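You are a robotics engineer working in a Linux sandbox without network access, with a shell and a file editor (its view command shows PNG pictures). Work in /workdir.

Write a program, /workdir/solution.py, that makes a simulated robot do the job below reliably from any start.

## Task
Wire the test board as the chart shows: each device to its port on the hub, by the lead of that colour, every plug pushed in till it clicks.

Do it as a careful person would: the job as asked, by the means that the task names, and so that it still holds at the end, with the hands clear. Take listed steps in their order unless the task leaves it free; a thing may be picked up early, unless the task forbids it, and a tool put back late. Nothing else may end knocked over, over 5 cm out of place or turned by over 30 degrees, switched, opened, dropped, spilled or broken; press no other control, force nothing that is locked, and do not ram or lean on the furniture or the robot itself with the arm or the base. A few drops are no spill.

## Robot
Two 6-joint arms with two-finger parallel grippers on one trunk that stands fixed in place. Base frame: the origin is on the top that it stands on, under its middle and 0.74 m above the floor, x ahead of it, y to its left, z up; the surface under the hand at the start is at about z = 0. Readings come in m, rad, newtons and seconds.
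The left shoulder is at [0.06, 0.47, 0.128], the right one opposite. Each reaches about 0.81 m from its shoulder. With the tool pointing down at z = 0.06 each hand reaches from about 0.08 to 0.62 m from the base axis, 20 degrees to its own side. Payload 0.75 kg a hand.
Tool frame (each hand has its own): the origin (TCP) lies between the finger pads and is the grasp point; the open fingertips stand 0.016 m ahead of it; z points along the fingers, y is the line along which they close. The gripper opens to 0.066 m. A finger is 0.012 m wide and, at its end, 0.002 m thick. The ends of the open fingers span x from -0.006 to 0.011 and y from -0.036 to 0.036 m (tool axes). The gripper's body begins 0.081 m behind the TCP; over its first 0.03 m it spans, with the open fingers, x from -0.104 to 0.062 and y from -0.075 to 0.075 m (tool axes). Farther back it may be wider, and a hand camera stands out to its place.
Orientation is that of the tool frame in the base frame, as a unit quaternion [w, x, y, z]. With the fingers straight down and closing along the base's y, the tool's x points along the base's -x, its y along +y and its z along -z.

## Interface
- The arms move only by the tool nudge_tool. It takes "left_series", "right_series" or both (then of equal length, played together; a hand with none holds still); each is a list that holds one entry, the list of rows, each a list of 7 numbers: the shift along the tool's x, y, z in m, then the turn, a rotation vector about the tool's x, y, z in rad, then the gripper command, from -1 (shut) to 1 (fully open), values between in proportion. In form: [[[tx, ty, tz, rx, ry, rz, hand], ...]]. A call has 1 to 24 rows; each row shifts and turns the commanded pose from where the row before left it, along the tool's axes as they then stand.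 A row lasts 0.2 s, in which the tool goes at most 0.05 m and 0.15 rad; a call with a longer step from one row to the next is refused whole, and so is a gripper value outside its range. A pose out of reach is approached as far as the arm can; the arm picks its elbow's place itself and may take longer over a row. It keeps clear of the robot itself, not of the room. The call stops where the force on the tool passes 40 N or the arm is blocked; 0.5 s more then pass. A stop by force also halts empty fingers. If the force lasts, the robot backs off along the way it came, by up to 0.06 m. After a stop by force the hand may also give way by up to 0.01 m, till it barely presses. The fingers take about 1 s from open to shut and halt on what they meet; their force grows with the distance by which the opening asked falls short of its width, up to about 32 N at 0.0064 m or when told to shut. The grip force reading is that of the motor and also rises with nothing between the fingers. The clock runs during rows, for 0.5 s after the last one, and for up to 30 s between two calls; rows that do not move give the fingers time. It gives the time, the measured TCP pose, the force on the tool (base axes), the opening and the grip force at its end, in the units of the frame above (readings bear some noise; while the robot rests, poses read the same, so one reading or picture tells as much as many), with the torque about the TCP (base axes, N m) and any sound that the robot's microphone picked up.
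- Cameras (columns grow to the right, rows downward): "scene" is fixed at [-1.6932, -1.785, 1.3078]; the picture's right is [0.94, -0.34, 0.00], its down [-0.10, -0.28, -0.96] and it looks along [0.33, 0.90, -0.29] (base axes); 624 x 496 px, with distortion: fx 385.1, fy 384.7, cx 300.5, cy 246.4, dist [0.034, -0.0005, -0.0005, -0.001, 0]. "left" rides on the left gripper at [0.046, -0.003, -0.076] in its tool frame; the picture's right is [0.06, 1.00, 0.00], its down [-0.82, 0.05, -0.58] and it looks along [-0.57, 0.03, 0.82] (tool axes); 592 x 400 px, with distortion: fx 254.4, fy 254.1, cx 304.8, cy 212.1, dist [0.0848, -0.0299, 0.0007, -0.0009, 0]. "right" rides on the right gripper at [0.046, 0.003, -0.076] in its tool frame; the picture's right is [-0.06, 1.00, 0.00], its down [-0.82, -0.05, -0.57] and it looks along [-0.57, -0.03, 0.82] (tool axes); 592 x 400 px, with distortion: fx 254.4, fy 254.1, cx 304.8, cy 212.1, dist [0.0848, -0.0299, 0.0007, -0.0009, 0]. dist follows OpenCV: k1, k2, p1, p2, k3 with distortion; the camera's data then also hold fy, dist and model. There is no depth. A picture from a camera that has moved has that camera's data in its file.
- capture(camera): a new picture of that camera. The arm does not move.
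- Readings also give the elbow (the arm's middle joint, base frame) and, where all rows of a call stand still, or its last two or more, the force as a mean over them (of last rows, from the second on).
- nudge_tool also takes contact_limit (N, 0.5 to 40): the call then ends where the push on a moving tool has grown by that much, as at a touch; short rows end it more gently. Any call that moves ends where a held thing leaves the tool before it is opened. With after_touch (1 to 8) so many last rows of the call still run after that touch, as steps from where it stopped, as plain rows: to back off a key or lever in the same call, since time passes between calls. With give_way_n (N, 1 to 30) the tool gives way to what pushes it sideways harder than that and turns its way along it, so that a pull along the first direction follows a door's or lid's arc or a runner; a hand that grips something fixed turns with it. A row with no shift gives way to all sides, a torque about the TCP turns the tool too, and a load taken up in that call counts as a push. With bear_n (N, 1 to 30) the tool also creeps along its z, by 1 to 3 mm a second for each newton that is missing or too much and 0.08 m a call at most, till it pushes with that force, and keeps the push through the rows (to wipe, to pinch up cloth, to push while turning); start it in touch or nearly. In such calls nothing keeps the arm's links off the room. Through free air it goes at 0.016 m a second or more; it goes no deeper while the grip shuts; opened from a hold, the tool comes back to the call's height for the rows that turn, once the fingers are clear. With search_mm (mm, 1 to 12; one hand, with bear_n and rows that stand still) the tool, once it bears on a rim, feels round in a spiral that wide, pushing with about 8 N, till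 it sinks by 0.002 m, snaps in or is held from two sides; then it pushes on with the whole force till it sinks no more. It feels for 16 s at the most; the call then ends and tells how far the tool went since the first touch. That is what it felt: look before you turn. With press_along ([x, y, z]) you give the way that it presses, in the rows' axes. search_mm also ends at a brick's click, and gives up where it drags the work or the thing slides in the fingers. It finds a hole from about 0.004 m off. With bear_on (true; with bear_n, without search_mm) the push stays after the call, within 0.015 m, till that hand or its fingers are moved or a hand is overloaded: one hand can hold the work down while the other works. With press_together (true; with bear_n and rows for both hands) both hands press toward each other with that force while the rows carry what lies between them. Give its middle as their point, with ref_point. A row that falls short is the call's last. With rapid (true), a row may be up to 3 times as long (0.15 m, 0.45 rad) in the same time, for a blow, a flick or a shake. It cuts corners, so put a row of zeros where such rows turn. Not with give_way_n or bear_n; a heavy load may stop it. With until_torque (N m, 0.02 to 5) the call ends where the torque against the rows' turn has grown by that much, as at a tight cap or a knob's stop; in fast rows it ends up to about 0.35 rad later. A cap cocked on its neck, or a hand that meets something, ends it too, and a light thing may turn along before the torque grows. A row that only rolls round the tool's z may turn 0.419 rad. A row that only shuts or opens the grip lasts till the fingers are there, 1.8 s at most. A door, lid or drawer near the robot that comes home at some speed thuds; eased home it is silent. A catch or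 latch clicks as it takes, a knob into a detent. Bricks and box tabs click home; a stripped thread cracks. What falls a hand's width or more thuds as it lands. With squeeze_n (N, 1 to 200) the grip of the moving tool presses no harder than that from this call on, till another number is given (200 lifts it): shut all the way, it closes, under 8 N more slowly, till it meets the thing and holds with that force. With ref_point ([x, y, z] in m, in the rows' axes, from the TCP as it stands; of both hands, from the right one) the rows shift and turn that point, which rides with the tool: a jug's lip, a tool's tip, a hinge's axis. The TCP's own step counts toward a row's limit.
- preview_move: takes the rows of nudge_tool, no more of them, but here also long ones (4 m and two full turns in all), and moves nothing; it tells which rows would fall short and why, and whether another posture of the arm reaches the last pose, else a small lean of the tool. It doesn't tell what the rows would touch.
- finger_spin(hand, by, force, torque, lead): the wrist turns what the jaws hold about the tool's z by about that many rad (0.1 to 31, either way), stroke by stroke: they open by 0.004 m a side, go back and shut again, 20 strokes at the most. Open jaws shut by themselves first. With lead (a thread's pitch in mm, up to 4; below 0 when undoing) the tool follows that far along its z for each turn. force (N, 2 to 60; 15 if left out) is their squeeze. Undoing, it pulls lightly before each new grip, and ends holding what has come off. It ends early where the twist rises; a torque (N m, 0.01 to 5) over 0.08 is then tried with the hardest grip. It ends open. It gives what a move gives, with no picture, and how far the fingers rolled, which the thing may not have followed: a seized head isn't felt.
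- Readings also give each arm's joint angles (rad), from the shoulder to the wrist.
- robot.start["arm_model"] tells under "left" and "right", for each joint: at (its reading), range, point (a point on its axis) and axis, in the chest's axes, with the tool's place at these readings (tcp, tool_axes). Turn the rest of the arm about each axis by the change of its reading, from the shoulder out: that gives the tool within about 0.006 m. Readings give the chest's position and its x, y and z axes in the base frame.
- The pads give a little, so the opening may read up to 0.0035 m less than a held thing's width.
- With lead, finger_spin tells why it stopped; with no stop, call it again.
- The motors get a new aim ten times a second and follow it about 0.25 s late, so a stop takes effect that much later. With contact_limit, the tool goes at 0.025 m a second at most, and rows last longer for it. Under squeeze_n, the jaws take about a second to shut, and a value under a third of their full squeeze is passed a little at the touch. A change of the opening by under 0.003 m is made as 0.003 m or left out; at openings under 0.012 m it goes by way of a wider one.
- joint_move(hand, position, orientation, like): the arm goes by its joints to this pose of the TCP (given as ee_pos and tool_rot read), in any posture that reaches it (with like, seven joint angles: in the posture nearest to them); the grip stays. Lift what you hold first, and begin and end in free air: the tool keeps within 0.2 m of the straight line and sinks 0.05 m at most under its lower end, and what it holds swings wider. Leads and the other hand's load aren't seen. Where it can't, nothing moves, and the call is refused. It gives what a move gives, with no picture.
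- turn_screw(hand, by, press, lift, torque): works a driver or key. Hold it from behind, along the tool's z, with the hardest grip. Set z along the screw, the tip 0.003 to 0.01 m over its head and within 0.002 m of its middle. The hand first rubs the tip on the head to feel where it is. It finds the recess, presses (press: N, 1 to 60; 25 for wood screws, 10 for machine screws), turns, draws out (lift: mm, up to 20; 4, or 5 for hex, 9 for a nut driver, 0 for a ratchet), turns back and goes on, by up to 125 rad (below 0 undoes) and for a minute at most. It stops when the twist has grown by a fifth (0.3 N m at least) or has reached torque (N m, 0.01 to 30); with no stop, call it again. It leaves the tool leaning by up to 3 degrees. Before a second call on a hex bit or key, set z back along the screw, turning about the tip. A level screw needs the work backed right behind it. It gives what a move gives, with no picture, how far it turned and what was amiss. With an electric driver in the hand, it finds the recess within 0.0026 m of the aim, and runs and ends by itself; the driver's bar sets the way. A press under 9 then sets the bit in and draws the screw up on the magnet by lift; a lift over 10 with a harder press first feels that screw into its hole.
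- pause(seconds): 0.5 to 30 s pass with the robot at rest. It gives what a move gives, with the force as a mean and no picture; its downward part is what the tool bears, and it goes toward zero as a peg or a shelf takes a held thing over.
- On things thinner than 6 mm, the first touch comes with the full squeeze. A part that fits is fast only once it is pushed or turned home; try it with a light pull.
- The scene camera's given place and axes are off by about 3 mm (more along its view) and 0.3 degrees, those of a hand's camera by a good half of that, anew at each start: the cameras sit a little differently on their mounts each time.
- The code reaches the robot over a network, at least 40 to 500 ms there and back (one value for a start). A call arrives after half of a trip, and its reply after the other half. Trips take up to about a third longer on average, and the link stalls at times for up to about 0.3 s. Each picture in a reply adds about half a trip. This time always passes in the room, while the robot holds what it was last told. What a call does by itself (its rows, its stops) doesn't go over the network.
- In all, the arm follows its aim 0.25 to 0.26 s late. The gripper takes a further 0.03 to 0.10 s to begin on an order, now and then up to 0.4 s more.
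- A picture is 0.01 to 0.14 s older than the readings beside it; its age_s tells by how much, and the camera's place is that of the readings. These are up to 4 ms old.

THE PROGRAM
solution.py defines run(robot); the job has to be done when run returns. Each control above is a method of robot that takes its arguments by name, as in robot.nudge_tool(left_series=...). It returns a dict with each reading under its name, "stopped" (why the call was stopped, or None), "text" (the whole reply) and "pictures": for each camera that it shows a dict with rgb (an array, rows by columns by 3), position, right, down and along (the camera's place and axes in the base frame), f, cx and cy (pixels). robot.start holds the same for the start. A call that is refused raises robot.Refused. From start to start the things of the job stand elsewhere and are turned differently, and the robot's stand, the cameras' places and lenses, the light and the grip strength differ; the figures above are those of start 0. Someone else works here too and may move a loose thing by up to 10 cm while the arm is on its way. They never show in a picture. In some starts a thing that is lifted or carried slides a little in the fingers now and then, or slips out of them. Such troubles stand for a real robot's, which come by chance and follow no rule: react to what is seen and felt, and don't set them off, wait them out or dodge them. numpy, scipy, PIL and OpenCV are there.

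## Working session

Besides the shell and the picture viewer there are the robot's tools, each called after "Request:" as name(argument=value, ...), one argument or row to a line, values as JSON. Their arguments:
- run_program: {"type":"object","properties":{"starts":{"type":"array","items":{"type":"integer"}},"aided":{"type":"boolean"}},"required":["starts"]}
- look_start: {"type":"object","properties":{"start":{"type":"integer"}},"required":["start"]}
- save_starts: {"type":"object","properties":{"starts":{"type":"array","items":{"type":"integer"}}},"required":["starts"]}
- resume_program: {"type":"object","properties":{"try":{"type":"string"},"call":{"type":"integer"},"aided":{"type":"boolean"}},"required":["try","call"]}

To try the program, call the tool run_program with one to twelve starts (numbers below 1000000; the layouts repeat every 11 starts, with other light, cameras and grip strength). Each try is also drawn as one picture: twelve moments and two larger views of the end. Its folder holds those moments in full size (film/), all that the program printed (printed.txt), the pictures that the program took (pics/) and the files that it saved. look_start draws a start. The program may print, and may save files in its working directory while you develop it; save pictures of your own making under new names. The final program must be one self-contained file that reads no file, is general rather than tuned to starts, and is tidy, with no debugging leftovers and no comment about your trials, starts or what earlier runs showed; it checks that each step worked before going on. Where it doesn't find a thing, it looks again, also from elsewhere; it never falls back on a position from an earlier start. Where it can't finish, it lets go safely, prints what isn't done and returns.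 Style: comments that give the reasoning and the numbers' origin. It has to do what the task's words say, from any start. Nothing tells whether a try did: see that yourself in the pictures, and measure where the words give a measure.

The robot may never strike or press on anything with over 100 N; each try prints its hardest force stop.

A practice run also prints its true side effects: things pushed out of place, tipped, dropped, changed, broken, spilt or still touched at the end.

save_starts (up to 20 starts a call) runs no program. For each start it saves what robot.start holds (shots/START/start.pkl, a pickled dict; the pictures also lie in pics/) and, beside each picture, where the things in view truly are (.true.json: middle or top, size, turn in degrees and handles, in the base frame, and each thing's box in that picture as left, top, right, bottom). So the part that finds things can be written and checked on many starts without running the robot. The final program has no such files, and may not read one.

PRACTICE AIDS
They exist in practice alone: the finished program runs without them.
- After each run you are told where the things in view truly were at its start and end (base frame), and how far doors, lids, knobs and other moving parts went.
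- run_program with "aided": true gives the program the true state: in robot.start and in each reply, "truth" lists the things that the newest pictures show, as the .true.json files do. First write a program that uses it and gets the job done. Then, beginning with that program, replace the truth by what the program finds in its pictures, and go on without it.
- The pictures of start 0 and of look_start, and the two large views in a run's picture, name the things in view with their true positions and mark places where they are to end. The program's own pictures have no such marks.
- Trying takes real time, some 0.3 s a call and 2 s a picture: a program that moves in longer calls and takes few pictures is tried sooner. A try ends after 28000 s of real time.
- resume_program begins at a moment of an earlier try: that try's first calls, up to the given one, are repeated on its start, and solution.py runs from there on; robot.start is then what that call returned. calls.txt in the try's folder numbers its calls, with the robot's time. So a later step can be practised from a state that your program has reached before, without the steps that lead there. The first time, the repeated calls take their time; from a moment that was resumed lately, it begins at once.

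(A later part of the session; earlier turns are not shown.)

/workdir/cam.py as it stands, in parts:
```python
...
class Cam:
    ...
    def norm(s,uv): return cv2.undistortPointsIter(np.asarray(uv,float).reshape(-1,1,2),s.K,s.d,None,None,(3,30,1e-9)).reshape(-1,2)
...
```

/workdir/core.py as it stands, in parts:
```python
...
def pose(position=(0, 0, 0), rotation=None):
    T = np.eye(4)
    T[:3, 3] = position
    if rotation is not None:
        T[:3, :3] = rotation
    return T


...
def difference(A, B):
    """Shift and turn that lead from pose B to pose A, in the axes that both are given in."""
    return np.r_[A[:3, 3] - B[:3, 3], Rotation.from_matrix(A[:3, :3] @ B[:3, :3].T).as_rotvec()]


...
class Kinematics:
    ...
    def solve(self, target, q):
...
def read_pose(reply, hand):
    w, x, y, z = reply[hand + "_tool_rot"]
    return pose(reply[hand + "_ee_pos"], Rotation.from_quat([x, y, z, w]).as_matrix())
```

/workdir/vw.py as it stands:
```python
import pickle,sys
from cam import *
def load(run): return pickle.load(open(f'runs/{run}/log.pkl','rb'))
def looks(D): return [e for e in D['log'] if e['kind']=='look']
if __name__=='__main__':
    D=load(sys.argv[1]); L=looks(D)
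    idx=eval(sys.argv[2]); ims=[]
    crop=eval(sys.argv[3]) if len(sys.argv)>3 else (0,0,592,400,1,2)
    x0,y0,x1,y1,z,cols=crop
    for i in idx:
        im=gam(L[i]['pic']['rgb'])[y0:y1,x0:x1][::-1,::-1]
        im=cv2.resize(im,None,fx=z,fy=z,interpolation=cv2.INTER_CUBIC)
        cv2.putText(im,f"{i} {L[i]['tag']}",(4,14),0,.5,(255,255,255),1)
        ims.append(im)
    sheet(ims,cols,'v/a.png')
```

```bash
cd /workdir; ls runs/011_start0; grep -v seen runs/011_start0/notes.txt | cut -c1-150 | head -90
```

```text
calls.txt
film
film.png
log.pkl
notes.txt
pics
printed.txt
solution.py
1 board left 53 10 [371.8 -32.4   0.    0.    0.    4. ]
2 board left 50 10 [371.3 -15.8   0.    0.    0.    2.1]
3    look calibrate ['drive', 'arm'] [-3.8  0.9 -0.7 -0.2 -0.3  0.1]
4    look calibrate ['arm', 'POWER', '1', '2'] [ 0.1 -1.1  1.8 -0.   0.1 -0.1]
9 board right 48 10 [376.1  12.3   0.    0.    0.   -1.8]
10 board right 46 9 [360.    2.8   0.    0.    0.   -0.9]
19 ===== white camera [ -47.  -132.1    6.7   -0.1    0.2   11.8] 03:12:17
19 rescue 25 0 0
20 rescue 25 0 0
20    settled 0 [ 1.1  0.4 -0.1  0.1 -0.2  0.2] [-1.1 -1.1  1.8]
20 grip 0.014 [   3.1    0.4   12.5   -0.  -154.2   -0.3]
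21 ===== white camera [ -73.4 -134.9    6.6   -0.1   -0.     8.5] 03:12:46
22    settled 0 [ 0.3  0.6  0.   0.1 -0.1  0.2] [-1.2 -2.   2.1]
22 grip 0.0137 [   2.1   -0.5   13.8    0.  -159.3   -0.4]
23    look front ['camera'] [ 0.1  0.   0.1  0.  -0.  -0. ]
23    held [-0.6 -0.7  0.4 -0.  -0.1  0. ] 0.68 [-0.8 -0.7  0.6 -0.  -2.9 -0.2] 0.66 
23    settled 1 [-1.1 -0.1 -0.2  0.1  0.1 -0.2] [-4.7 -4.5 -0.6]
23    push 7 [-8.2  0.5  0.4  0.1  0.2 -0. ] [-5.6 -3.6 -1.9]
23    push 12 [-5.6 -0.   0.2  0.4  0.1 -0.2] [-6.2  1.4  1.5]
23    push 17 [-3.9 -0.1  0.1  0.1  0.   0.3] [-15.7  -5.    0.6]
23 HEARD snap
23    push 21 [ 1.1  0.1  0.2  0.6 -0.2  0.1] [-16.8  -1.6  -4.3]
24 SEAT camera [ 0.7 -0.3 -0.3  0.2  0.6 -0.4] 0.86
25 ===== white USB [-64.6 -86.2   6.6  -0.1  -0.7  38.8] 03:13:42
26    settled 1 [ 0.2 -1.2  0.4 -0.1  0.1  0.1] [-2.4 -4.7  0.5]
26 grip 0.0137 [   0.7    0.3   13.7   -0.1 -167.8   -0.1]
27    look front ['USB'] [ 0.1 -0.1 -0.   0.   0.   0. ]
27    held [-1.  -0.4  0.1 -0.1 -0.  -0.4] 1.0 [-1.2 -0.5  0.4 -0.1 -0.4 -0.5] 1.0 
27    settled 4 [-0.3  0.3 -0.5 -0.1  0.1  0.1] [ 3.1  3.4 -1.1]
27    push 7 [-8.  -0.  -0.2  0.1  0.2 -0.1] [-6.3 -8.   0.1]
27    push 12 [-5.9  0.7 -0.1  0.2  0.2  0. ] [-9.3 -3.2 -0.8]
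27    push 17 [-4.2  0.2 -0.1  0.2  0.1 -0.1] [-12.3   2.8  -1.6]
27 HEARD snap
27    push 21 [ 1.1 -0.2 -0.2  0.6 -0.2  0.1] [-18.    0.   -5.7]
28 SEAT USB [ 0.4 -0.4 -0.   0.5  0.5 -0.2] 1.0
29 ===== orange LAMP [ -83.3 -329.2    6.7    0.7   -0.   -20.4] 03:15:00
30    settled 1 [-0.2 -0.3  0.3  0.1  0.1 -0.2] [2.3 0.2 0.1]
30 grip 0.0137 [   1.8   -0.1   14.5    0.5 -159.4    1.4]
31    look front ['LAMP'] [-0.1 -0.3 -0.2 -0.   0.  -0. ]
31    held [-0.4 -0.3  0.  -0.2 -0.1  0. ] 0.74 [-0.5 -0.4  0.3 -0.1 -0.5  0. ] 0.75 
31    settled 3 [-0.3 -0.4 -0.6 -0.2  0.   0. ] [-1.5 -3.6 -3. ]
31    push 7 [-8.1  0.6  0.1 -0.1  0.4 -0.1] [-8.6 -9.9  3.8]
31    push 12 [-5.9  0.5  0.4  0.2  0.3 -0.1] [-4.5  6.3  0. ]
31    push 17 [-4.2  0.4  0.2  0.3  0.2 -0. ] [-9.9  5.  -0.9]
31    push 21 [-3.3 -0.1  0.3  0.2  0.   0.3] [-17.7   0.   -2.3]
31 HEARD snap
31    push 24 [ 1.1  0.1  0.4  0.6 -0.1  0.1] [-24.4  -1.5  -6. ]
32 SEAT LAMP [ 0.3 -0.1  0.2  0.2  0.7 -0. ] 1.0
33 ===== orange lamp [-115.8 -329.1    6.6    0.6    0.2  -73.3] 03:16:15
34    settled 1 [ 0.6  0.9  0.7  0.3  0.3 -0.3] [0.9 0.2 1.8]
34 grip 0.0137 [   1.2   -0.3   13.8   -0.2 -167.8    1. ]
35    look front ['lamp'] [ 0.1 -0.2  0.1 -0.  -0.  -0. ]
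35    held [-0.2 -0.4  0.1  0.1  0.2  0.4] 0.71 [-0.2 -0.4  0.   0.2  1.4  0.6] 0.71 
35    settled 1 [-1.2  0.3 -0.2  0.2  0.3  0.2] [-5.1 -2.9 -0.5]
35    push 7 [-8.1  0.2 -1.2  0.1  0.3  0.3] [-10.2  -3.7   3.1]
35    push 12 [-7.  -0.1 -0.3 -0.   0.2  0.1] [-5.6  2.1 -7.4]
35    push 17 [-6.7 -0.1 -0.1  0.   0.3 -0. ] [-12.9   0.8  -7.9]
35    push 21 [-5.5 -0.4 -0.   0.1  0.1  0.2] [-17.8  -0.1  -8.9]
35    push 24 [-2.4  0.1  0.6  0.  -0.2 -0. ] [-21.9  -2.3  -5.5]
35 HEARD snap
35    push 25 [ 1.2 -0.1  1.2  0.1 -0.3 -0.1] [-24.1   1.2  -5.4]
36 SEAT lamp [ 2.9  0.   0.6  0.1 -0.3  0.1] 0.91
36    off [ 5.3 -0.6 -2.6 -0.5 -0.9 -0.5] [-2.1 -8.1 -2.2] at [-151.6  -71.8  149.3]
37 ===== purple sensor [-154.6  -97.2    6.6   -0.2   -0.   -26. ] 03:17:37
38    settled 1 [ 1.6  0.2 -0.4 -0.1 -0.4 -0. ] [ 0.4  2.2 -0.2]
38 grip 0.014 [   1.4   -1.3   12.9   -0.2 -167.3   -0.3]
39    look front ['sensor'] [-0.  -0.2  0.   0.  -0.  -0. ]
39    held [-0.3 -0.4  0.7 -0.4  0.2  0. ] 0.98 [-0.5 -0.5  1.1 -0.4 -0.3  0. ] 0.98 
39    settled 1 [-1.7  0.5 -0.5 -0.1  0.   0.1] [-4.5 -5.4 -0.4]
39    push 7 [-10.4   0.6  -0.2  -0.    0.1  -0.3] [-3.8 -5.9 -0.7]
39    push 12 [-8.1 -0.2 -0.1  0.   0.3  0.1] [-5.5  3.7 -4.2]
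39    push 17 [-4.5 -0.1  0.   0.3  0.  -0.1] [-14.5  -2.   -7.2]
39 HEARD snap
39    push 21 [ 1.5 -0.3 -0.3  0.3 -0.2 -0.1] [-17.2  -1.7  -4.4]
40 SEAT sensor [ 0.3 -0.3  0.1  0.2  0.5 -0. ] 1.0
40    off [ 5.4 -1.1  1.9 -0.3 -0.2 -0.1] [-1.7 -9.5 -3.5] at [-137.8  -43.6  149.3]
41 ===== purple 4 [-114.6  -48.     6.5   -1.1   -0.4   53.3] 03:18:44
42    settled 0 [-0.1  0.9 -0.5 -0.   0.1  0. ] [-1.4 -1.7  1.9]
42 grip 0.0137 [   1.9   -0.7   12.4    0.1 -167.6    0.1]
43    look front ['4'] [ 0.1 -0.2 -0.1 -0.   0.  -0. ]
43    held [-1.4 -0.3  0.8 -0.3  0.3 -0. ] 0.96 [-1.9 -0.4  1.6 -0.3  0.5  0. ] 0.98 
43    settled 5 [ 0.4 -0.6 -0.6 -0.2  0.1  0. ] [-0.7 -2.7 -1.6]
43    push 7 [-12.2   4.2   1.8   0.5  -0.    0.1] [-5.9 -9.2  0.2]
43    off [-1.4  6.  -0.2  0.6 -0.2  0.4] [-2.7 13.3  0.3] at [-27.1 -19.6  51.7]
43    push 12 [-12.    3.2  -1.5   0.6  -0.2   0.4] [-2.7 13.3  0.3]
43    push 17 [-5.6 -0.4 -1.3  0.9 -0.7  0.4] [-3.5 16.3 -3.1]
43    push 21 [-3.8 -0.5 -1.   0.9 -0.2  0.4] [-16.6   0.4  -6. ]
43 STOPPED stopped in row 7 (right hand): the arm was blocked; the commanded pose is now the measured one [-19.6 -17.3  53.1]
45    look front ['4'] [ 0.1  0.1  0.1 -0.  -0.   0. ]
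45    held [-0.   0.   0.7 -0.1  0.5 -0.5] 0.95 [-0.2 -0.   0.9 -0.1  1.3 -0.5] 0.95 
```

```bash
cd /workdir && grep -v "seen\|settled" runs/011_start0/notes.txt | cut -c1-140 | tail -n +81 | grep -v "push 7 \|push 12\|push 17" | head -150
```

```text
45 HEARD snap
45    push 21 [ 1.6 -0.2 -0.3  0.5 -0.2 -0.2] [-16.7   0.8  -8.4]
45    off [-0.4 -1.1 -7.5 -0.9  0.5 -0.2] [ 0.6 -1.  -4.4] at [-34.7 -16.3  89.6]
46 SEAT 4 [ 0.5 -0.4  0.   0.1  0.7 -0.2] 1.0
46    off [ 1.9 -0.3 -9.1 -0.6  0.5 -0.5] [ 0.  -0.8 -3.4] at [-55.3 -16.8 170.1]
47 ===== red POWER [-44.5 296.9   6.7  -0.5   0.1  -2.2] 03:21:15
48 grip 0.014 [   2.3   -0.8   13.8    0.6 -159.7   -0.1]
49    look front ['POWER'] [-0.  -0.3 -0.1 -0.  -0.  -0. ]
49    held [-0.7 -0.1 -0.1 -0.5 -0.6 -0.2] 1.0 [-0.9 -0.1  0.4 -0.5 -2.3 -0.2] 1.0 
49 HEARD snap
49    push 21 [ 0.8  1.4  0.1 -0.2 -0.1  0.2] [-20.9   7.   -0.9]
50 SEAT POWER [ 0.4 -0.1  0.2 -0.4  0.7  0. ] 1.0
51 ===== red battery [-67.9 309.9   6.7   0.   -0.5  51.1] 03:22:16
51 rescue 36 0 0
52 FAILED red the plug is no longer there
53 ===== red battery [-67.8 309.9   6.9  -0.6   0.2  50.8] 03:22:27
53 rescue 36 0 0
54 FAILED red the plug is no longer there
55 ===== red battery [-67.7 309.8   6.9  -0.5   0.2  51. ] 03:22:43
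55 rescue 36 0 0
56 rescue 25 0 0
56 grip 0.014 [   2.5    0.9   14.1   -0.8 -154.3   -2.2]
57 ===== red battery [-85.8 308.8   6.6  -0.4  -0.2  49.9] 03:23:12
58 grip 0.014 [   0.     0.4   14.1   -0.2 -167.7    0.5]
59    look front ['battery'] [-0.1 -0.3 -0.2  0.   0.  -0. ]
59    held [-0.6 -0.4  0.2  0.4 -0.1  0.2] 1.0 [-0.8 -0.3  0.8  0.4 -1.7  0.2] 1.0 
59    push 21 [-4.1  0.7 -0.1 -0.2 -0.2 -0.2] [-16.6   1.7  -6.4]
59    push 24 [-2.9  0.7  0.1 -0.2 -0.1 -0. ] [-20.7   1.9  -6.1]
59 HEARD snap
59    push 25 [ 1.2  0.8  0.9 -0.3 -0.3  0.2] [-25.5   4.3  -3.8]
60 SEAT battery [ 0.7 -0.3  0.  -0.3  0.5  0.3] 1.0
61 ===== blue 1 [-54.3 108.1   6.8  -0.3   0.1  -8.5] 03:24:09
62 grip 0.014 [   2.    -0.6   13.3    0.1 -159.6    0.1]
63    look front ['1'] [-0.1 -0.3 -0.2 -0.   0.   0. ]
63    held [-0.2 -0.2  0.  -0.2 -0.2  0.8] 1.0 [-0.3 -0.2  0.3 -0.2 -1.   0.8] 1.0 
63 HEARD snap
63    push 21 [ 0.7  1.4 -0.2  0.1 -0.   0.2] [-19.9   4.7  -1. ]
64 SEAT 1 [ 0.4  0.1  0.1 -0.2  0.6  0. ] 1.0
65 ===== blue arm [-46.8 168.1   6.7  -1.2  -0.1   6.9] 03:25:14
66 grip 0.0137 [   0.3    0.3   14.9   -0.  -159.8    0.3]
67    look front ['arm'] [-0.  -0.1  0.  -0.   0.   0. ]
67    held [-0.2 -0.2  0.5 -0.3 -0.  -0. ] 1.0 [-0.5 -0.2  1.1 -0.3 -1.1  0. ] 1.0 
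67    push 21 [-4.2  1.5  1.4  0.1 -0.   0.4] [-17.4   3.9  -2.7]
67 HEARD snap
67    push 24 [ 0.9  1.6  1.4  0.  -0.1  0.2] [-22.3   6.8  -0.7]
68 SEAT arm [ 0.7 -0.1  0.3  0.1  0.6 -0.2] 1.0
69 ===== yellow 2 [-152.3  135.5    6.6   -0.     0.1   12.2] 03:26:15
70 grip 0.0137 [   1.9    0.6   12.7   -0.5 -167.5   -2.6]
71    look front ['2'] [ 0.1 -0.1  0.2 -0.  -0.  -0. ]
71    held [-0.5 -0.3  0.5 -0.2  0.2  0.5] 1.0 [-0.8 -0.2  0.9 -0.2  0.2  0.5] 1.0 
71    push 21 [-4.3  1.5 -0.2  0.1  0.2 -0.1] [-20.8   6.9  -7.7]
71 HEARD snap
71    push 24 [0.6 1.9 0.3 0.3 0.2 0.5] [-25.7   8.3  -1.7]
71    off [-0.3 -0.6 -5.4  0.4  0.2 -0.3] [ 1.2 -0.6 -3.6] at [-33.3  50.8  89.9]
72 SEAT 2 [ 0.3  0.2  0.1 -0.1  0.2  0. ] 1.0
73 ===== yellow drive [-132.1  181.2    6.6   -0.1   -0.8   62.6] 03:27:13
74 grip 0.0137 [   0.8    0.6   13.9   -0.1 -167.5   -1.4]
75    look front ['drive'] [ 0. -0.  0.  0.  0.  0.]
75    held [-0.3 -0.3  0.3  0.2  0.  -0.3] 0.71 [ 0.2 -0.2  1.7  0.2 13.9 -0.6] 1.0 SLID
75    push 21 [-11.3   0.3  -0.3   0.1   0.4  -0.2] [-19.   -2.2   0.6]
77    look front [] [ 0.1  0.   0.1 -0.  -0.   0. ]
77    held [-0.3 -0.1 -0.8  0.3 -1.5 -0.1] 0.93 [-0.2 -0.1 -0.5  0.3 -5.7 -0.2] 0.98 SLID
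77    push 21 [-11.6   1.2  -0.7   0.1   0.7   0.3] [-17.6  -1.2  -8.6]
79    look front ['drive'] [ 0.1  0.1  0.1 -0.  -0.   0. ]
79    held [ 0.2 -0.   0.3  0.2  0.5  0.1] 0.98 [ 0.1 -0.   0.1  0.2  1.9  0.1] 0.98 
79    push 21 [-11.9   0.2   0.6   0.3   0.3  -0.5] [-14.7  -5.4  -9.6]
81    look front ['drive'] [-0.  -0.1 -0.1  0.   0.  -0. ]
81    held [-0.2 -0.1 -0.4  0.1 -0.4  0.2] 0.98 [-0.2 -0.1 -0.4  0.2 -1.4  0.2] 0.96 
81    push 21 [-11.6   2.2  -0.1   0.2   0.4  -0. ] [-20.6   0.5  -0.9]
83    look front ['drive'] [ 0.   0.1  0.1  0.  -0.  -0. ]
83    held [ 0.2  0.   0.2  0.2  0.3 -0.2] 0.98 [ 0.2  0.   0.1  0.1  1.1 -0.2] 0.98 
83    push 21 [-12.   -0.5  -0.2   0.1   0.4  -0.1] [-21.2   2.4  -3.2]
85    look front ['drive'] [ 0. -0. -0. -0. -0. -0.]
85    held [-0.1 -0.  -0.3 -0.  -0.3  0.3] 0.96 [ 0.  -0.1 -0.4  0.1 -0.7  0.2] 0.96 
85    push 21 [-11.5   0.2  -1.7   0.1   0.3  -0.1] [-21.1  -0.2  -5.9]
88 ===== yellow drive [-87.8 247.7   7.   -0.1  -0.   50.1] 03:32:58
89 grip 0.0137 [   1.7    0.5   14.5   -0.  -159.5   -1. ]
90    look front [] [ 0. -0.  0.  0. -0. -0.]
90    held [-0.3 -0.4  0.   0.1 -0.1 -0.2] 0.67 [-0.4 -0.4  0.3  0.2 -0.9 -0.2] 0.67 
90 HEARD snap
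90    push 21 [ 0.6  1.   0.1 -0.1 -0.1  0. ] [-16.3   2.7  -3.8]
91 SEAT drive [ 0.5  0.4 -0.1 -0.2  0.4 -0. ] 1.0
not done: []
```

```bash
cd /workdir && cat > tr.py <<'E'
import sys
from vw import *
D=load(sys.argv[1]); L=looks(D)
for i in eval(sys.argv[3]):
    print(i+1,L[i]['tag'],[(np.round(np.array(t['centre'])*1000).astype(int).tolist(),t['yaw'],t.get('tilt'),np.round(np.array(t['size'])*1000).astype(int).tolist()) for t in L[i]['truth'] if t['name']==sys.argv[2]+' plug'])
E
sed -i 's/f"{i} {L/f"{i+1} {L/' vw.py
python tr.py 011_start0 yellow "range(72,90)" | cut -c1-150; python tr.py 011_start0 red "range(59,91,2)" | cut -c1-150; python vw.py 011_start0 "[73,74,75,76,78,86,87,88,89,90,51,55]" "(130,20,480,300,1.1,4)"
```

```text
73 view [([213, 183, 7], -28.0, 90, [15, 14, 50])]
74 hover [([213, 183, 7], -28.0, 90, [15, 14, 50])]
75 front [([301, 250, 40], -90.0, 90, [15, 14, 50])]
76 failed [([320, 253, 42], -91.0, 104, [15, 14, 50])]
77 front [([292, 252, 43], -91.0, 104, [15, 14, 50])]
78 failed [([320, 252, 41], -90.0, 98, [15, 14, 50])]
79 front [([291, 254, 42], -90.0, 98, [15, 14, 50])]
80 failed [([320, 252, 43], -91.0, 99, [15, 14, 50])]
81 front [([291, 251, 43], -91.0, 100, [15, 14, 50])]
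82 failed [([320, 253, 41], -90.0, 99, [15, 14, 50])]
83 front [([292, 254, 40], -90.0, 99, [15, 14, 50])]
84 failed [([320, 250, 41], -91.0, 99, [15, 14, 50])]
85 front [([292, 250, 42], -91.0, 99, [15, 14, 50])]
86 failed [([320, 251, 39], -90.0, 99, [15, 14, 50])]
87 view [([258, 250, 7], -40.0, 90, [15, 14, 50]), ([333, 51, 40], -90.0, 90, [15, 14, 50])]
88 view [([258, 250, 7], -40.0, 90, [15, 14, 50]), ([333, 51, 40], -90.0, 90, [15, 14, 50])]
89 hover [([258, 250, 7], -40.0, 90, [15, 14, 50])]
90 front [([300, 250, 39], -90.0, 90, [15, 14, 50])]
60 seat [([331, 330, 41], -90.0, 89, [15, 14, 46])]
62 hover [([331, 119, 40], -90.0, 90, [15, 14, 46])]
64 seat [([330, 119, 39], -90.0, 94, [15, 14, 46])]
66 hover []
68 seat [([331, 330, 40], -89.0, 89, [15, 14, 46]), ([330, 119, 40], -90.0, 91, [15, 14, 46])]
70 hover [([330, 119, 40], -90.0, 91, [15, 14, 46])]
72 seat [([330, 119, 40], -90.0, 91, [15, 14, 46])]
74 hover [([331, 330, 40], -89.0, 89, [15, 14, 46]), ([330, 119, 40], -90.0, 91, [15, 14, 46])]
76 failed [([331, 330, 40], -89.0, 90, [15, 14, 46]), ([330, 121, 40], -95.0, 90, [15, 14, 46])]
78 failed [([331, 330, 40], -90.0, 90, [15, 14, 46]), ([330, 121, 40], -95.0, 89, [15, 14, 46])]
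80 failed [([331, 330, 40], -90.0, 90, [15, 14, 46]), ([330, 121, 40], -95.0, 89, [15, 14, 46])]
82 failed [([331, 330, 40], -90.0, 90, [15, 14, 46]), ([330, 121, 40], -95.0, 89, [15, 14, 46])]
84 failed [([331, 330, 40], -90.0, 90, [15, 14, 46]), ([330, 121, 40], -95.0, 89, [15, 14, 46])]
86 failed [([331, 330, 40], -90.0, 91, [15, 14, 46]), ([330, 121, 40], -95.0, 89, [15, 14, 46])]
88 view [([331, 330, 40], -90.0, 91, [15, 14, 46]), ([330, 120, 40], -94.0, 90, [15, 14, 46])]
90 front [([331, 330, 40], -90.0, 91, [15, 14, 46]), ([329, 122, 41], -99.0, 88, [15, 14, 46])]
```

View /workdir/v/a.png

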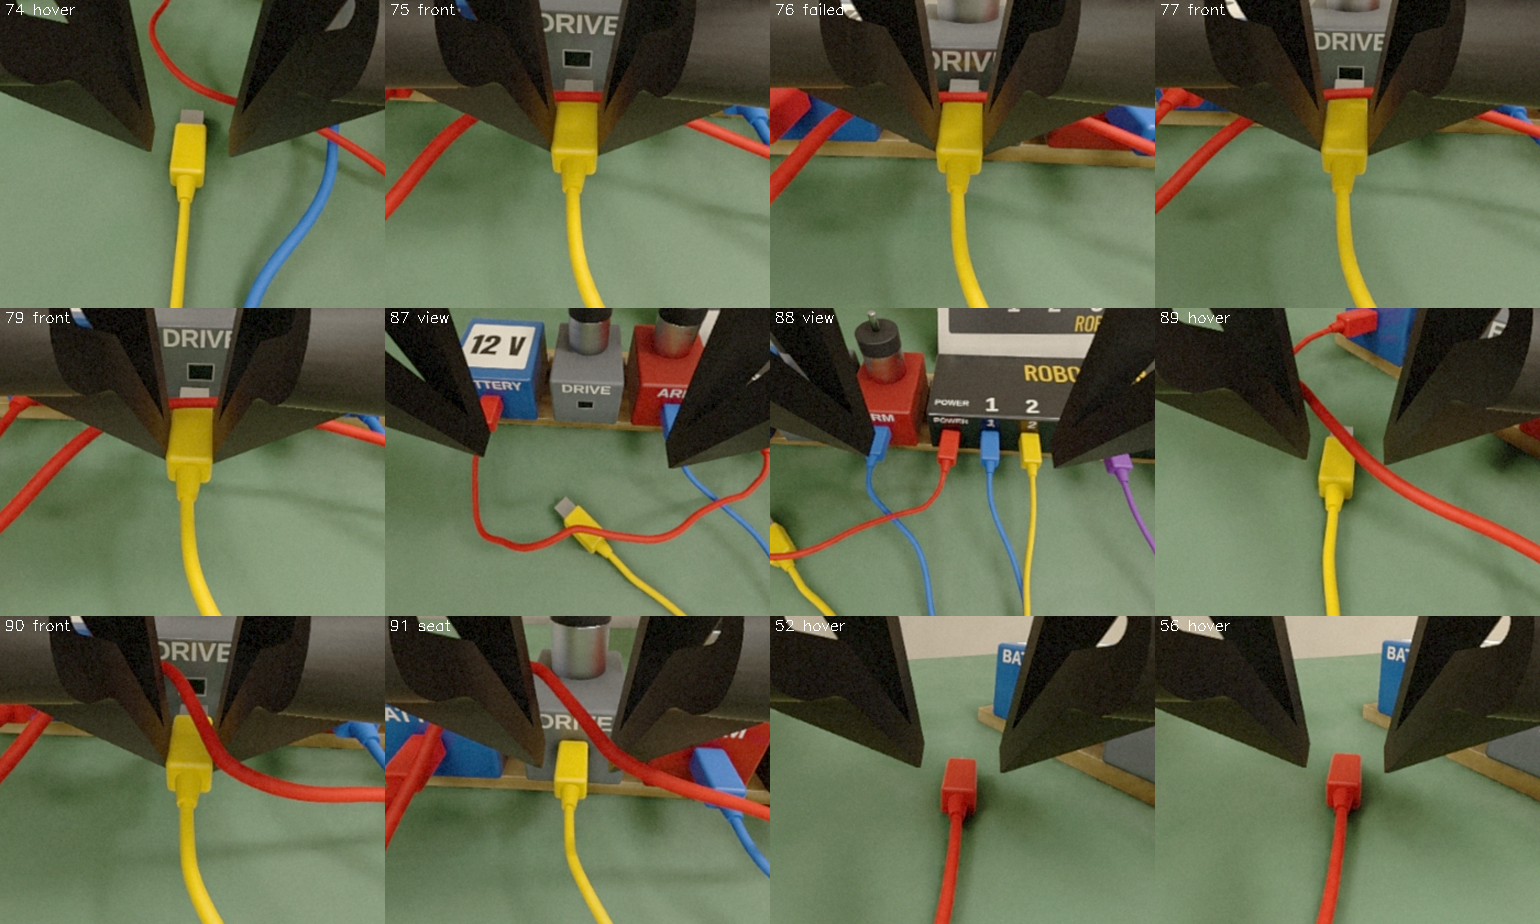

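```bash
cd /workdir && python vw.py 011_start0 "[24,32,36,40,50,60,68,72,87]" "(0,0,592,300,0.9,3)"; python - <<'E'
import cv2
a=cv2.imread('/workdir/runs/011_start0/film.png'); b=cv2.imread('/workdir/v/a.png')
c=a[600:,640:]; import numpy as np
pad=np.zeros((c.shape[0],b.shape[1]-c.shape[1],3),np.uint8)
cv2.imwrite('/workdir/v/a.png',np.vstack([b,np.hstack([c,pad])]))
E
```

```text
(no output)
```

View /workdir/v/a.png

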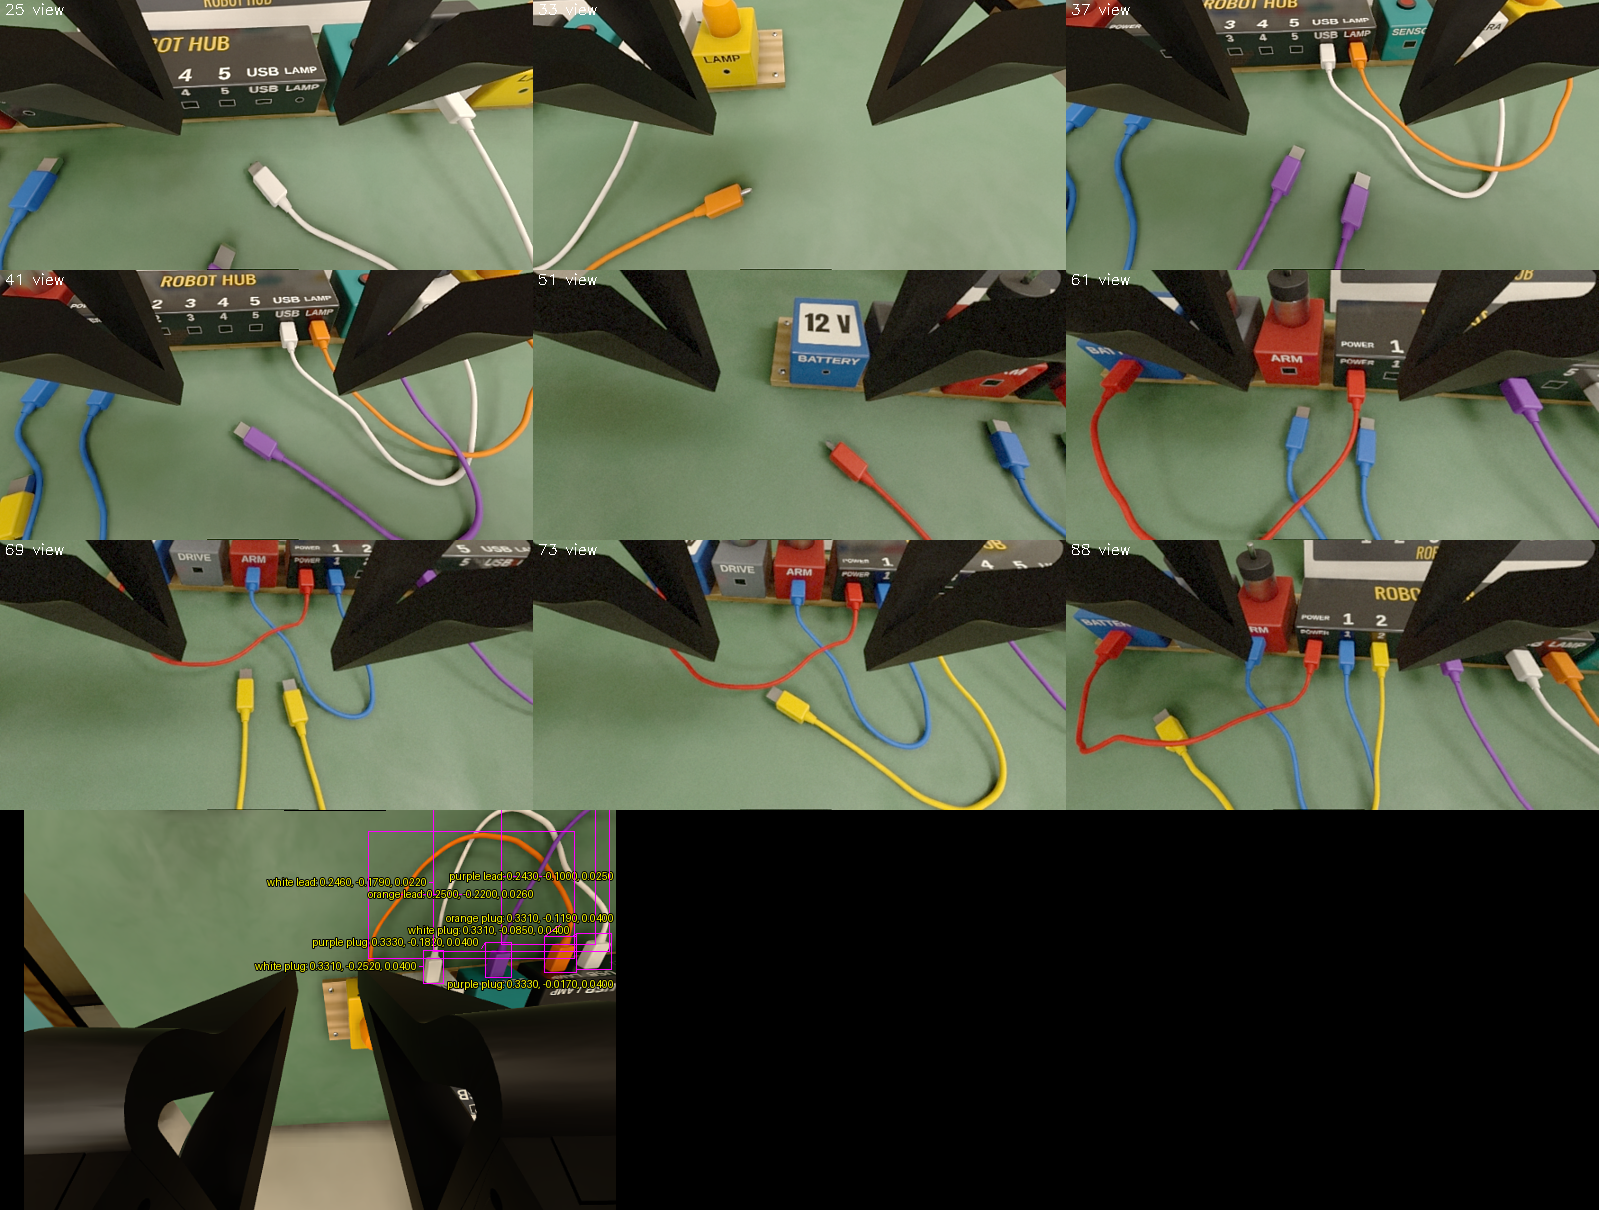

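```bash
cd /workdir && cat > s5.py <<'E'
import sys
from vw import *
from core import *
np.set_printoptions(precision=1, suppress=True, linewidth=190)
for run in sys.argv[1:]:
  D=load(run); st=D['start']
  K={h:Kinematics(st['arm_model'][h],pose(st['chest position'])) for h in ('left','right')}
  prev=None
  for e in D['log']:
    if e['kind']!='move': continue
    h=e['hand']; r=e['reply']; T=read_pose(r,h); d=difference(e['command'],T)
    q=K[h].solve(T,np.array(r[h+'_joint angles'])[K[h].JOINTS]); dq=K[h].solve(e['command'],q)-q
    if np.linalg.norm(d[:3])>.0225 and np.linalg.norm(d[:3])<.06 or r['stopped']: print(h,r['time'],round(np.linalg.norm(d[:3])*1000,1),d[:3]*1000,round(np.degrees(np.linalg.norm(d[3:])),1),dq*1000,r[h+'_ft_force'],str(r['stopped'])[:60],r.get('heard'))
E
python s5.py 009_start0 011_start0
```

```text
left 51.8 24.1 [18.9  1.  14.9] 2.9 [-39.8  -8.7 -35.6 -26.7  -7.2 -21.9] [-18.5, 0.3, -5.0] None None
left 53.4 29.5 [23.1  1.3 18.4] 3.8 [-48.1 -11.5 -42.1 -35.9 -11.5  -8.7] [-23.7, 0.8, -8.7] None None
left 55.2 35.3 [27.7  2.3 21.8] 5.0 [-57.5 -13.2 -47.8 -52.6 -16.6  13.5] [-26.2, -1.6, -9.4] None None
left 92.9 30.7 [28.5 10.2  4.9] 3.0 [-61.2   5.7 -17.  -33.   -6.4   2.1] [-16.5, 5.7, 2.0] None None
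left 95.3 45.7 [41.6 17.4  7.4] 4.1 [-92.    4.5 -20.4 -46.8  -9.1  -5.5] [-22.9, 5.1, 1.2] None None
left 99.3 77.4 [67.4 35.9 12.8] 7.6 [-156.1   -2.4  -20.9  -75.7  -13.2    5. ] [0.9, -4.1, -0.5] stopped in row 5 (left hand): the arm was blocked; the comma None
right 141.3 24.1 [20.9 -9.6  7. ] 2.7 [-51.8   3.6 -23.2 -35.5  -5.    3.4] [-16.8, -1.6, -4.3] None snap
right 172.6 23.6 [21.3 -9.5  3.8] 2.3 [-41.9  -1.8  -7.2 -22.7  -8.1   0.3] [-9.3, -3.2, -0.8] None None
right 174.6 39.4 [ 34.  -19.1   5.8] 3.7 [-71.9  -6.7  -4.7 -33.7 -10.8  -2.8] [-12.3, 2.8, -1.6] None None
right 176.7 52.0 [ 44.5 -25.5   8.5] 5.0 [-92.9  -3.9 -17.5 -45.2  -0.7   0.6] [-18.0, 0.0, -5.7] None snap
right 210.4 33.0 [ 27.4 -18.1   2.9] 2.9 [-65.5  -2.6   0.4 -33.3  -7.7  -3.2] [-9.9, 5.0, -0.9] None None
right 212.2 46.8 [ 39.9 -23.9   5.2] 4.4 [-93.3   1.3 -11.7 -43.   -6.4  -2. ] [-17.7, 0.0, -2.3] None None
right 213.9 54.5 [ 46.3 -27.6   7.9] 5.4 [-105.2    1.7  -19.7  -54.1   -0.7    2.8] [-24.4, -1.5, -6.0] None snap
right 239.2 48.1 [ 41.6  -1.8 -24.1] 5.2 [-118.2  156.6  -49.9    9.  -132.6 -198.6] [2.3, 2.7, 0.8] None None
right 249.8 27.8 [23.7 -5.  13.7] 4.3 [-38.4  -7.6 -33.9 -41.8 -24.2  10. ] [-17.8, -0.1, -8.9] None None
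right 251.0 29.1 [25.3 -6.3 12.9] 4.3 [-44.9  -3.4 -34.6 -41.5 -29.3   3.4] [-21.9, -2.3, -5.5] None None
right 252.4 32.7 [28.5 -8.5 13.4] 4.7 [-54.5  -0.7 -37.9 -43.2 -35.   -1.3] [-24.1, 1.2, -5.4] None snap
right 283.1 25.7 [ 22.8 -10.2   6.1] 2.9 [-49.6  -1.  -15.8 -33.3  -9.4   4.7] [-14.5, -2.0, -7.2] None None
right 285.0 34.0 [ 29.5 -15.1   7.7] 3.6 [-66.7  -1.2 -20.4 -40.9  -9.2  -0.1] [-17.2, -1.7, -4.4] None snap
right 309.3 34.4 [ 28.8   1.3 -18.7] 0.7 [-54.6  57.6 -33.2   5.1 -42.9 -45.1] [-4.3, -8.6, 0.6] None None
right 321.2 31.8 [ 26.2 -16.6   6.8] 2.8 [-52.7 -22.4  19.1 -20.7 -13.6  -0.6] [-2.7, 13.3, 0.3] None None
right 323.4 44.5 [ 36.  -24.3   9.5] 4.3 [-73.4 -22.9  11.3 -28.4   1.4   5.6] [-3.5, 16.3, -3.1] None None
right 328.1 85.2 [ 73.8 -39.8  15. ] 7.9 [-138.5  -11.7  -19.8  -62.5   -7.4    1.2] [0.4, 0.4, -1.4] stopped in row 7 (right hand): the arm was blocked; the comm None
right 342.2 26.4 [ 21.5 -14.7   4. ] 2.6 [-42.1  -9.5   5.5 -21.5   5.    4.3] [-2.5, 10.3, 0.7] None None
right 344.8 49.2 [ 43.8 -22.2   3.3] 4.6 [-81.1   1.6  -8.3 -37.4  -9.7   3. ] [-16.2, -5.1, -1.4] None None
left 381.5 29.3 [27.1 10.3  4. ] 2.9 [-58.7   4.2 -14.2 -24.9 -13.2   0.1] [-17.7, 7.3, 0.8] None None
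left 383.5 39.8 [36.2 15.3  6.2] 3.7 [-77.4   7.  -24.6 -34.5  -5.2  -4.3] [-20.9, 7.0, -0.9] None snap
left 459.4 23.3 [19.7  3.8 12. ] 3.5 [-34.5  -6.  -29.9 -32.3 -17.1   7.2] [-16.6, 1.7, -6.4] None None
left 460.6 26.9 [23.6  3.  12.6] 4.1 [-35.4   0.6 -36.6 -42.6 -25.6  14.4] [-20.7, 1.9, -6.1] None None
left 461.8 27.7 [23.9  2.9 13.7] 4.4 [-34.   -3.1 -35.1 -46.4 -29.5  14.6] [-25.5, 4.3, -3.8] None snap
left 490.3 36.7 [33.4 14.4  4.7] 3.5 [-68.9   3.3 -14.5 -29.9  -8.1   1.8] [-17.1, 8.3, -0.5] None None
left 492.4 48.0 [42.9 20.3  7.2] 4.5 [-88.8   1.1 -17.  -40.9  -8.5   1.4] [-19.9, 4.7, -1.0] None snap
left 521.0 23.7 [20.8  7.1  8.8] 2.8 [-45.7  -6.  -16.8 -30.5  -3.3   7.8] [-13.2, 3.6, -7.9] None None
left 522.7 28.1 [25.5  9.7  6.4] 3.0 [-58.    1.9 -16.5 -38.8 -13.    3.7] [-17.4, 3.9, -2.7] None None
left 524.3 35.2 [31.9 12.7  7.4] 3.8 [-72.8   5.2 -22.6 -46.1 -15.4   7. ] [-22.3, 6.8, -0.7] None snap
left 550.6 26.7 [22.7 12.2  7. ] 2.6 [-46.8 -19.4  12.5 -17.8 -18.2  -0.1] [-6.9, -1.4, 0.8] None None
left 552.8 39.9 [33.8 18.9  9.7] 3.8 [-69.4 -19.6   4.5 -26.3  -9.    0.1] [-9.8, -3.0, -6.6] None None
left 555.2 59.7 [53.3 24.1 11.8] 5.7 [-101.5   -6.8  -19.9  -46.   -11.7    1.7] [-20.8, 6.9, -7.7] None None
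left 583.2 41.6 [ 33.7   1.1 -24.4] 0.4 [-97.6 115.  -32.3   0.2 -92.8 -80.1] [2.9, -6.8, -0.7] None None
left 598.3 25.7 [22.  10.9  7.8] 2.9 [-61.9  -3.3 -14.3 -44.7  -7.1   4. ] [-19.0, -2.2, 0.6] None None
left 612.1 28.0 [23.3  4.7 14.9] 3.8 [-46.9 -14.7 -24.5 -52.3 -11.6   8.8] [-17.6, -1.2, -8.6] None None
left 625.6 28.8 [23.4 11.7 12.1] 3.7 [-62.8 -16.8 -13.6 -45.7  -9.7   8.5] [-14.7, -5.4, -9.6] None None
left 639.1 27.3 [24.4  5.7 10.9] 3.5 [-53.8  -2.9 -24.5 -49.3 -17.6   9.2] [-20.6, 0.5, -0.9] None None
left 652.4 27.8 [24.7  5.5 11.7] 3.5 [-52.8  -2.9 -27.5 -50.1 -12.   10.8] [-21.2, 2.4, -3.2] None None
left 664.8 30.2 [25.9  8.8 12.8] 3.7 [-63.4  -9.9 -24.3 -44.4 -12.    2. ] [-21.1, -0.2, -5.9] None None
```

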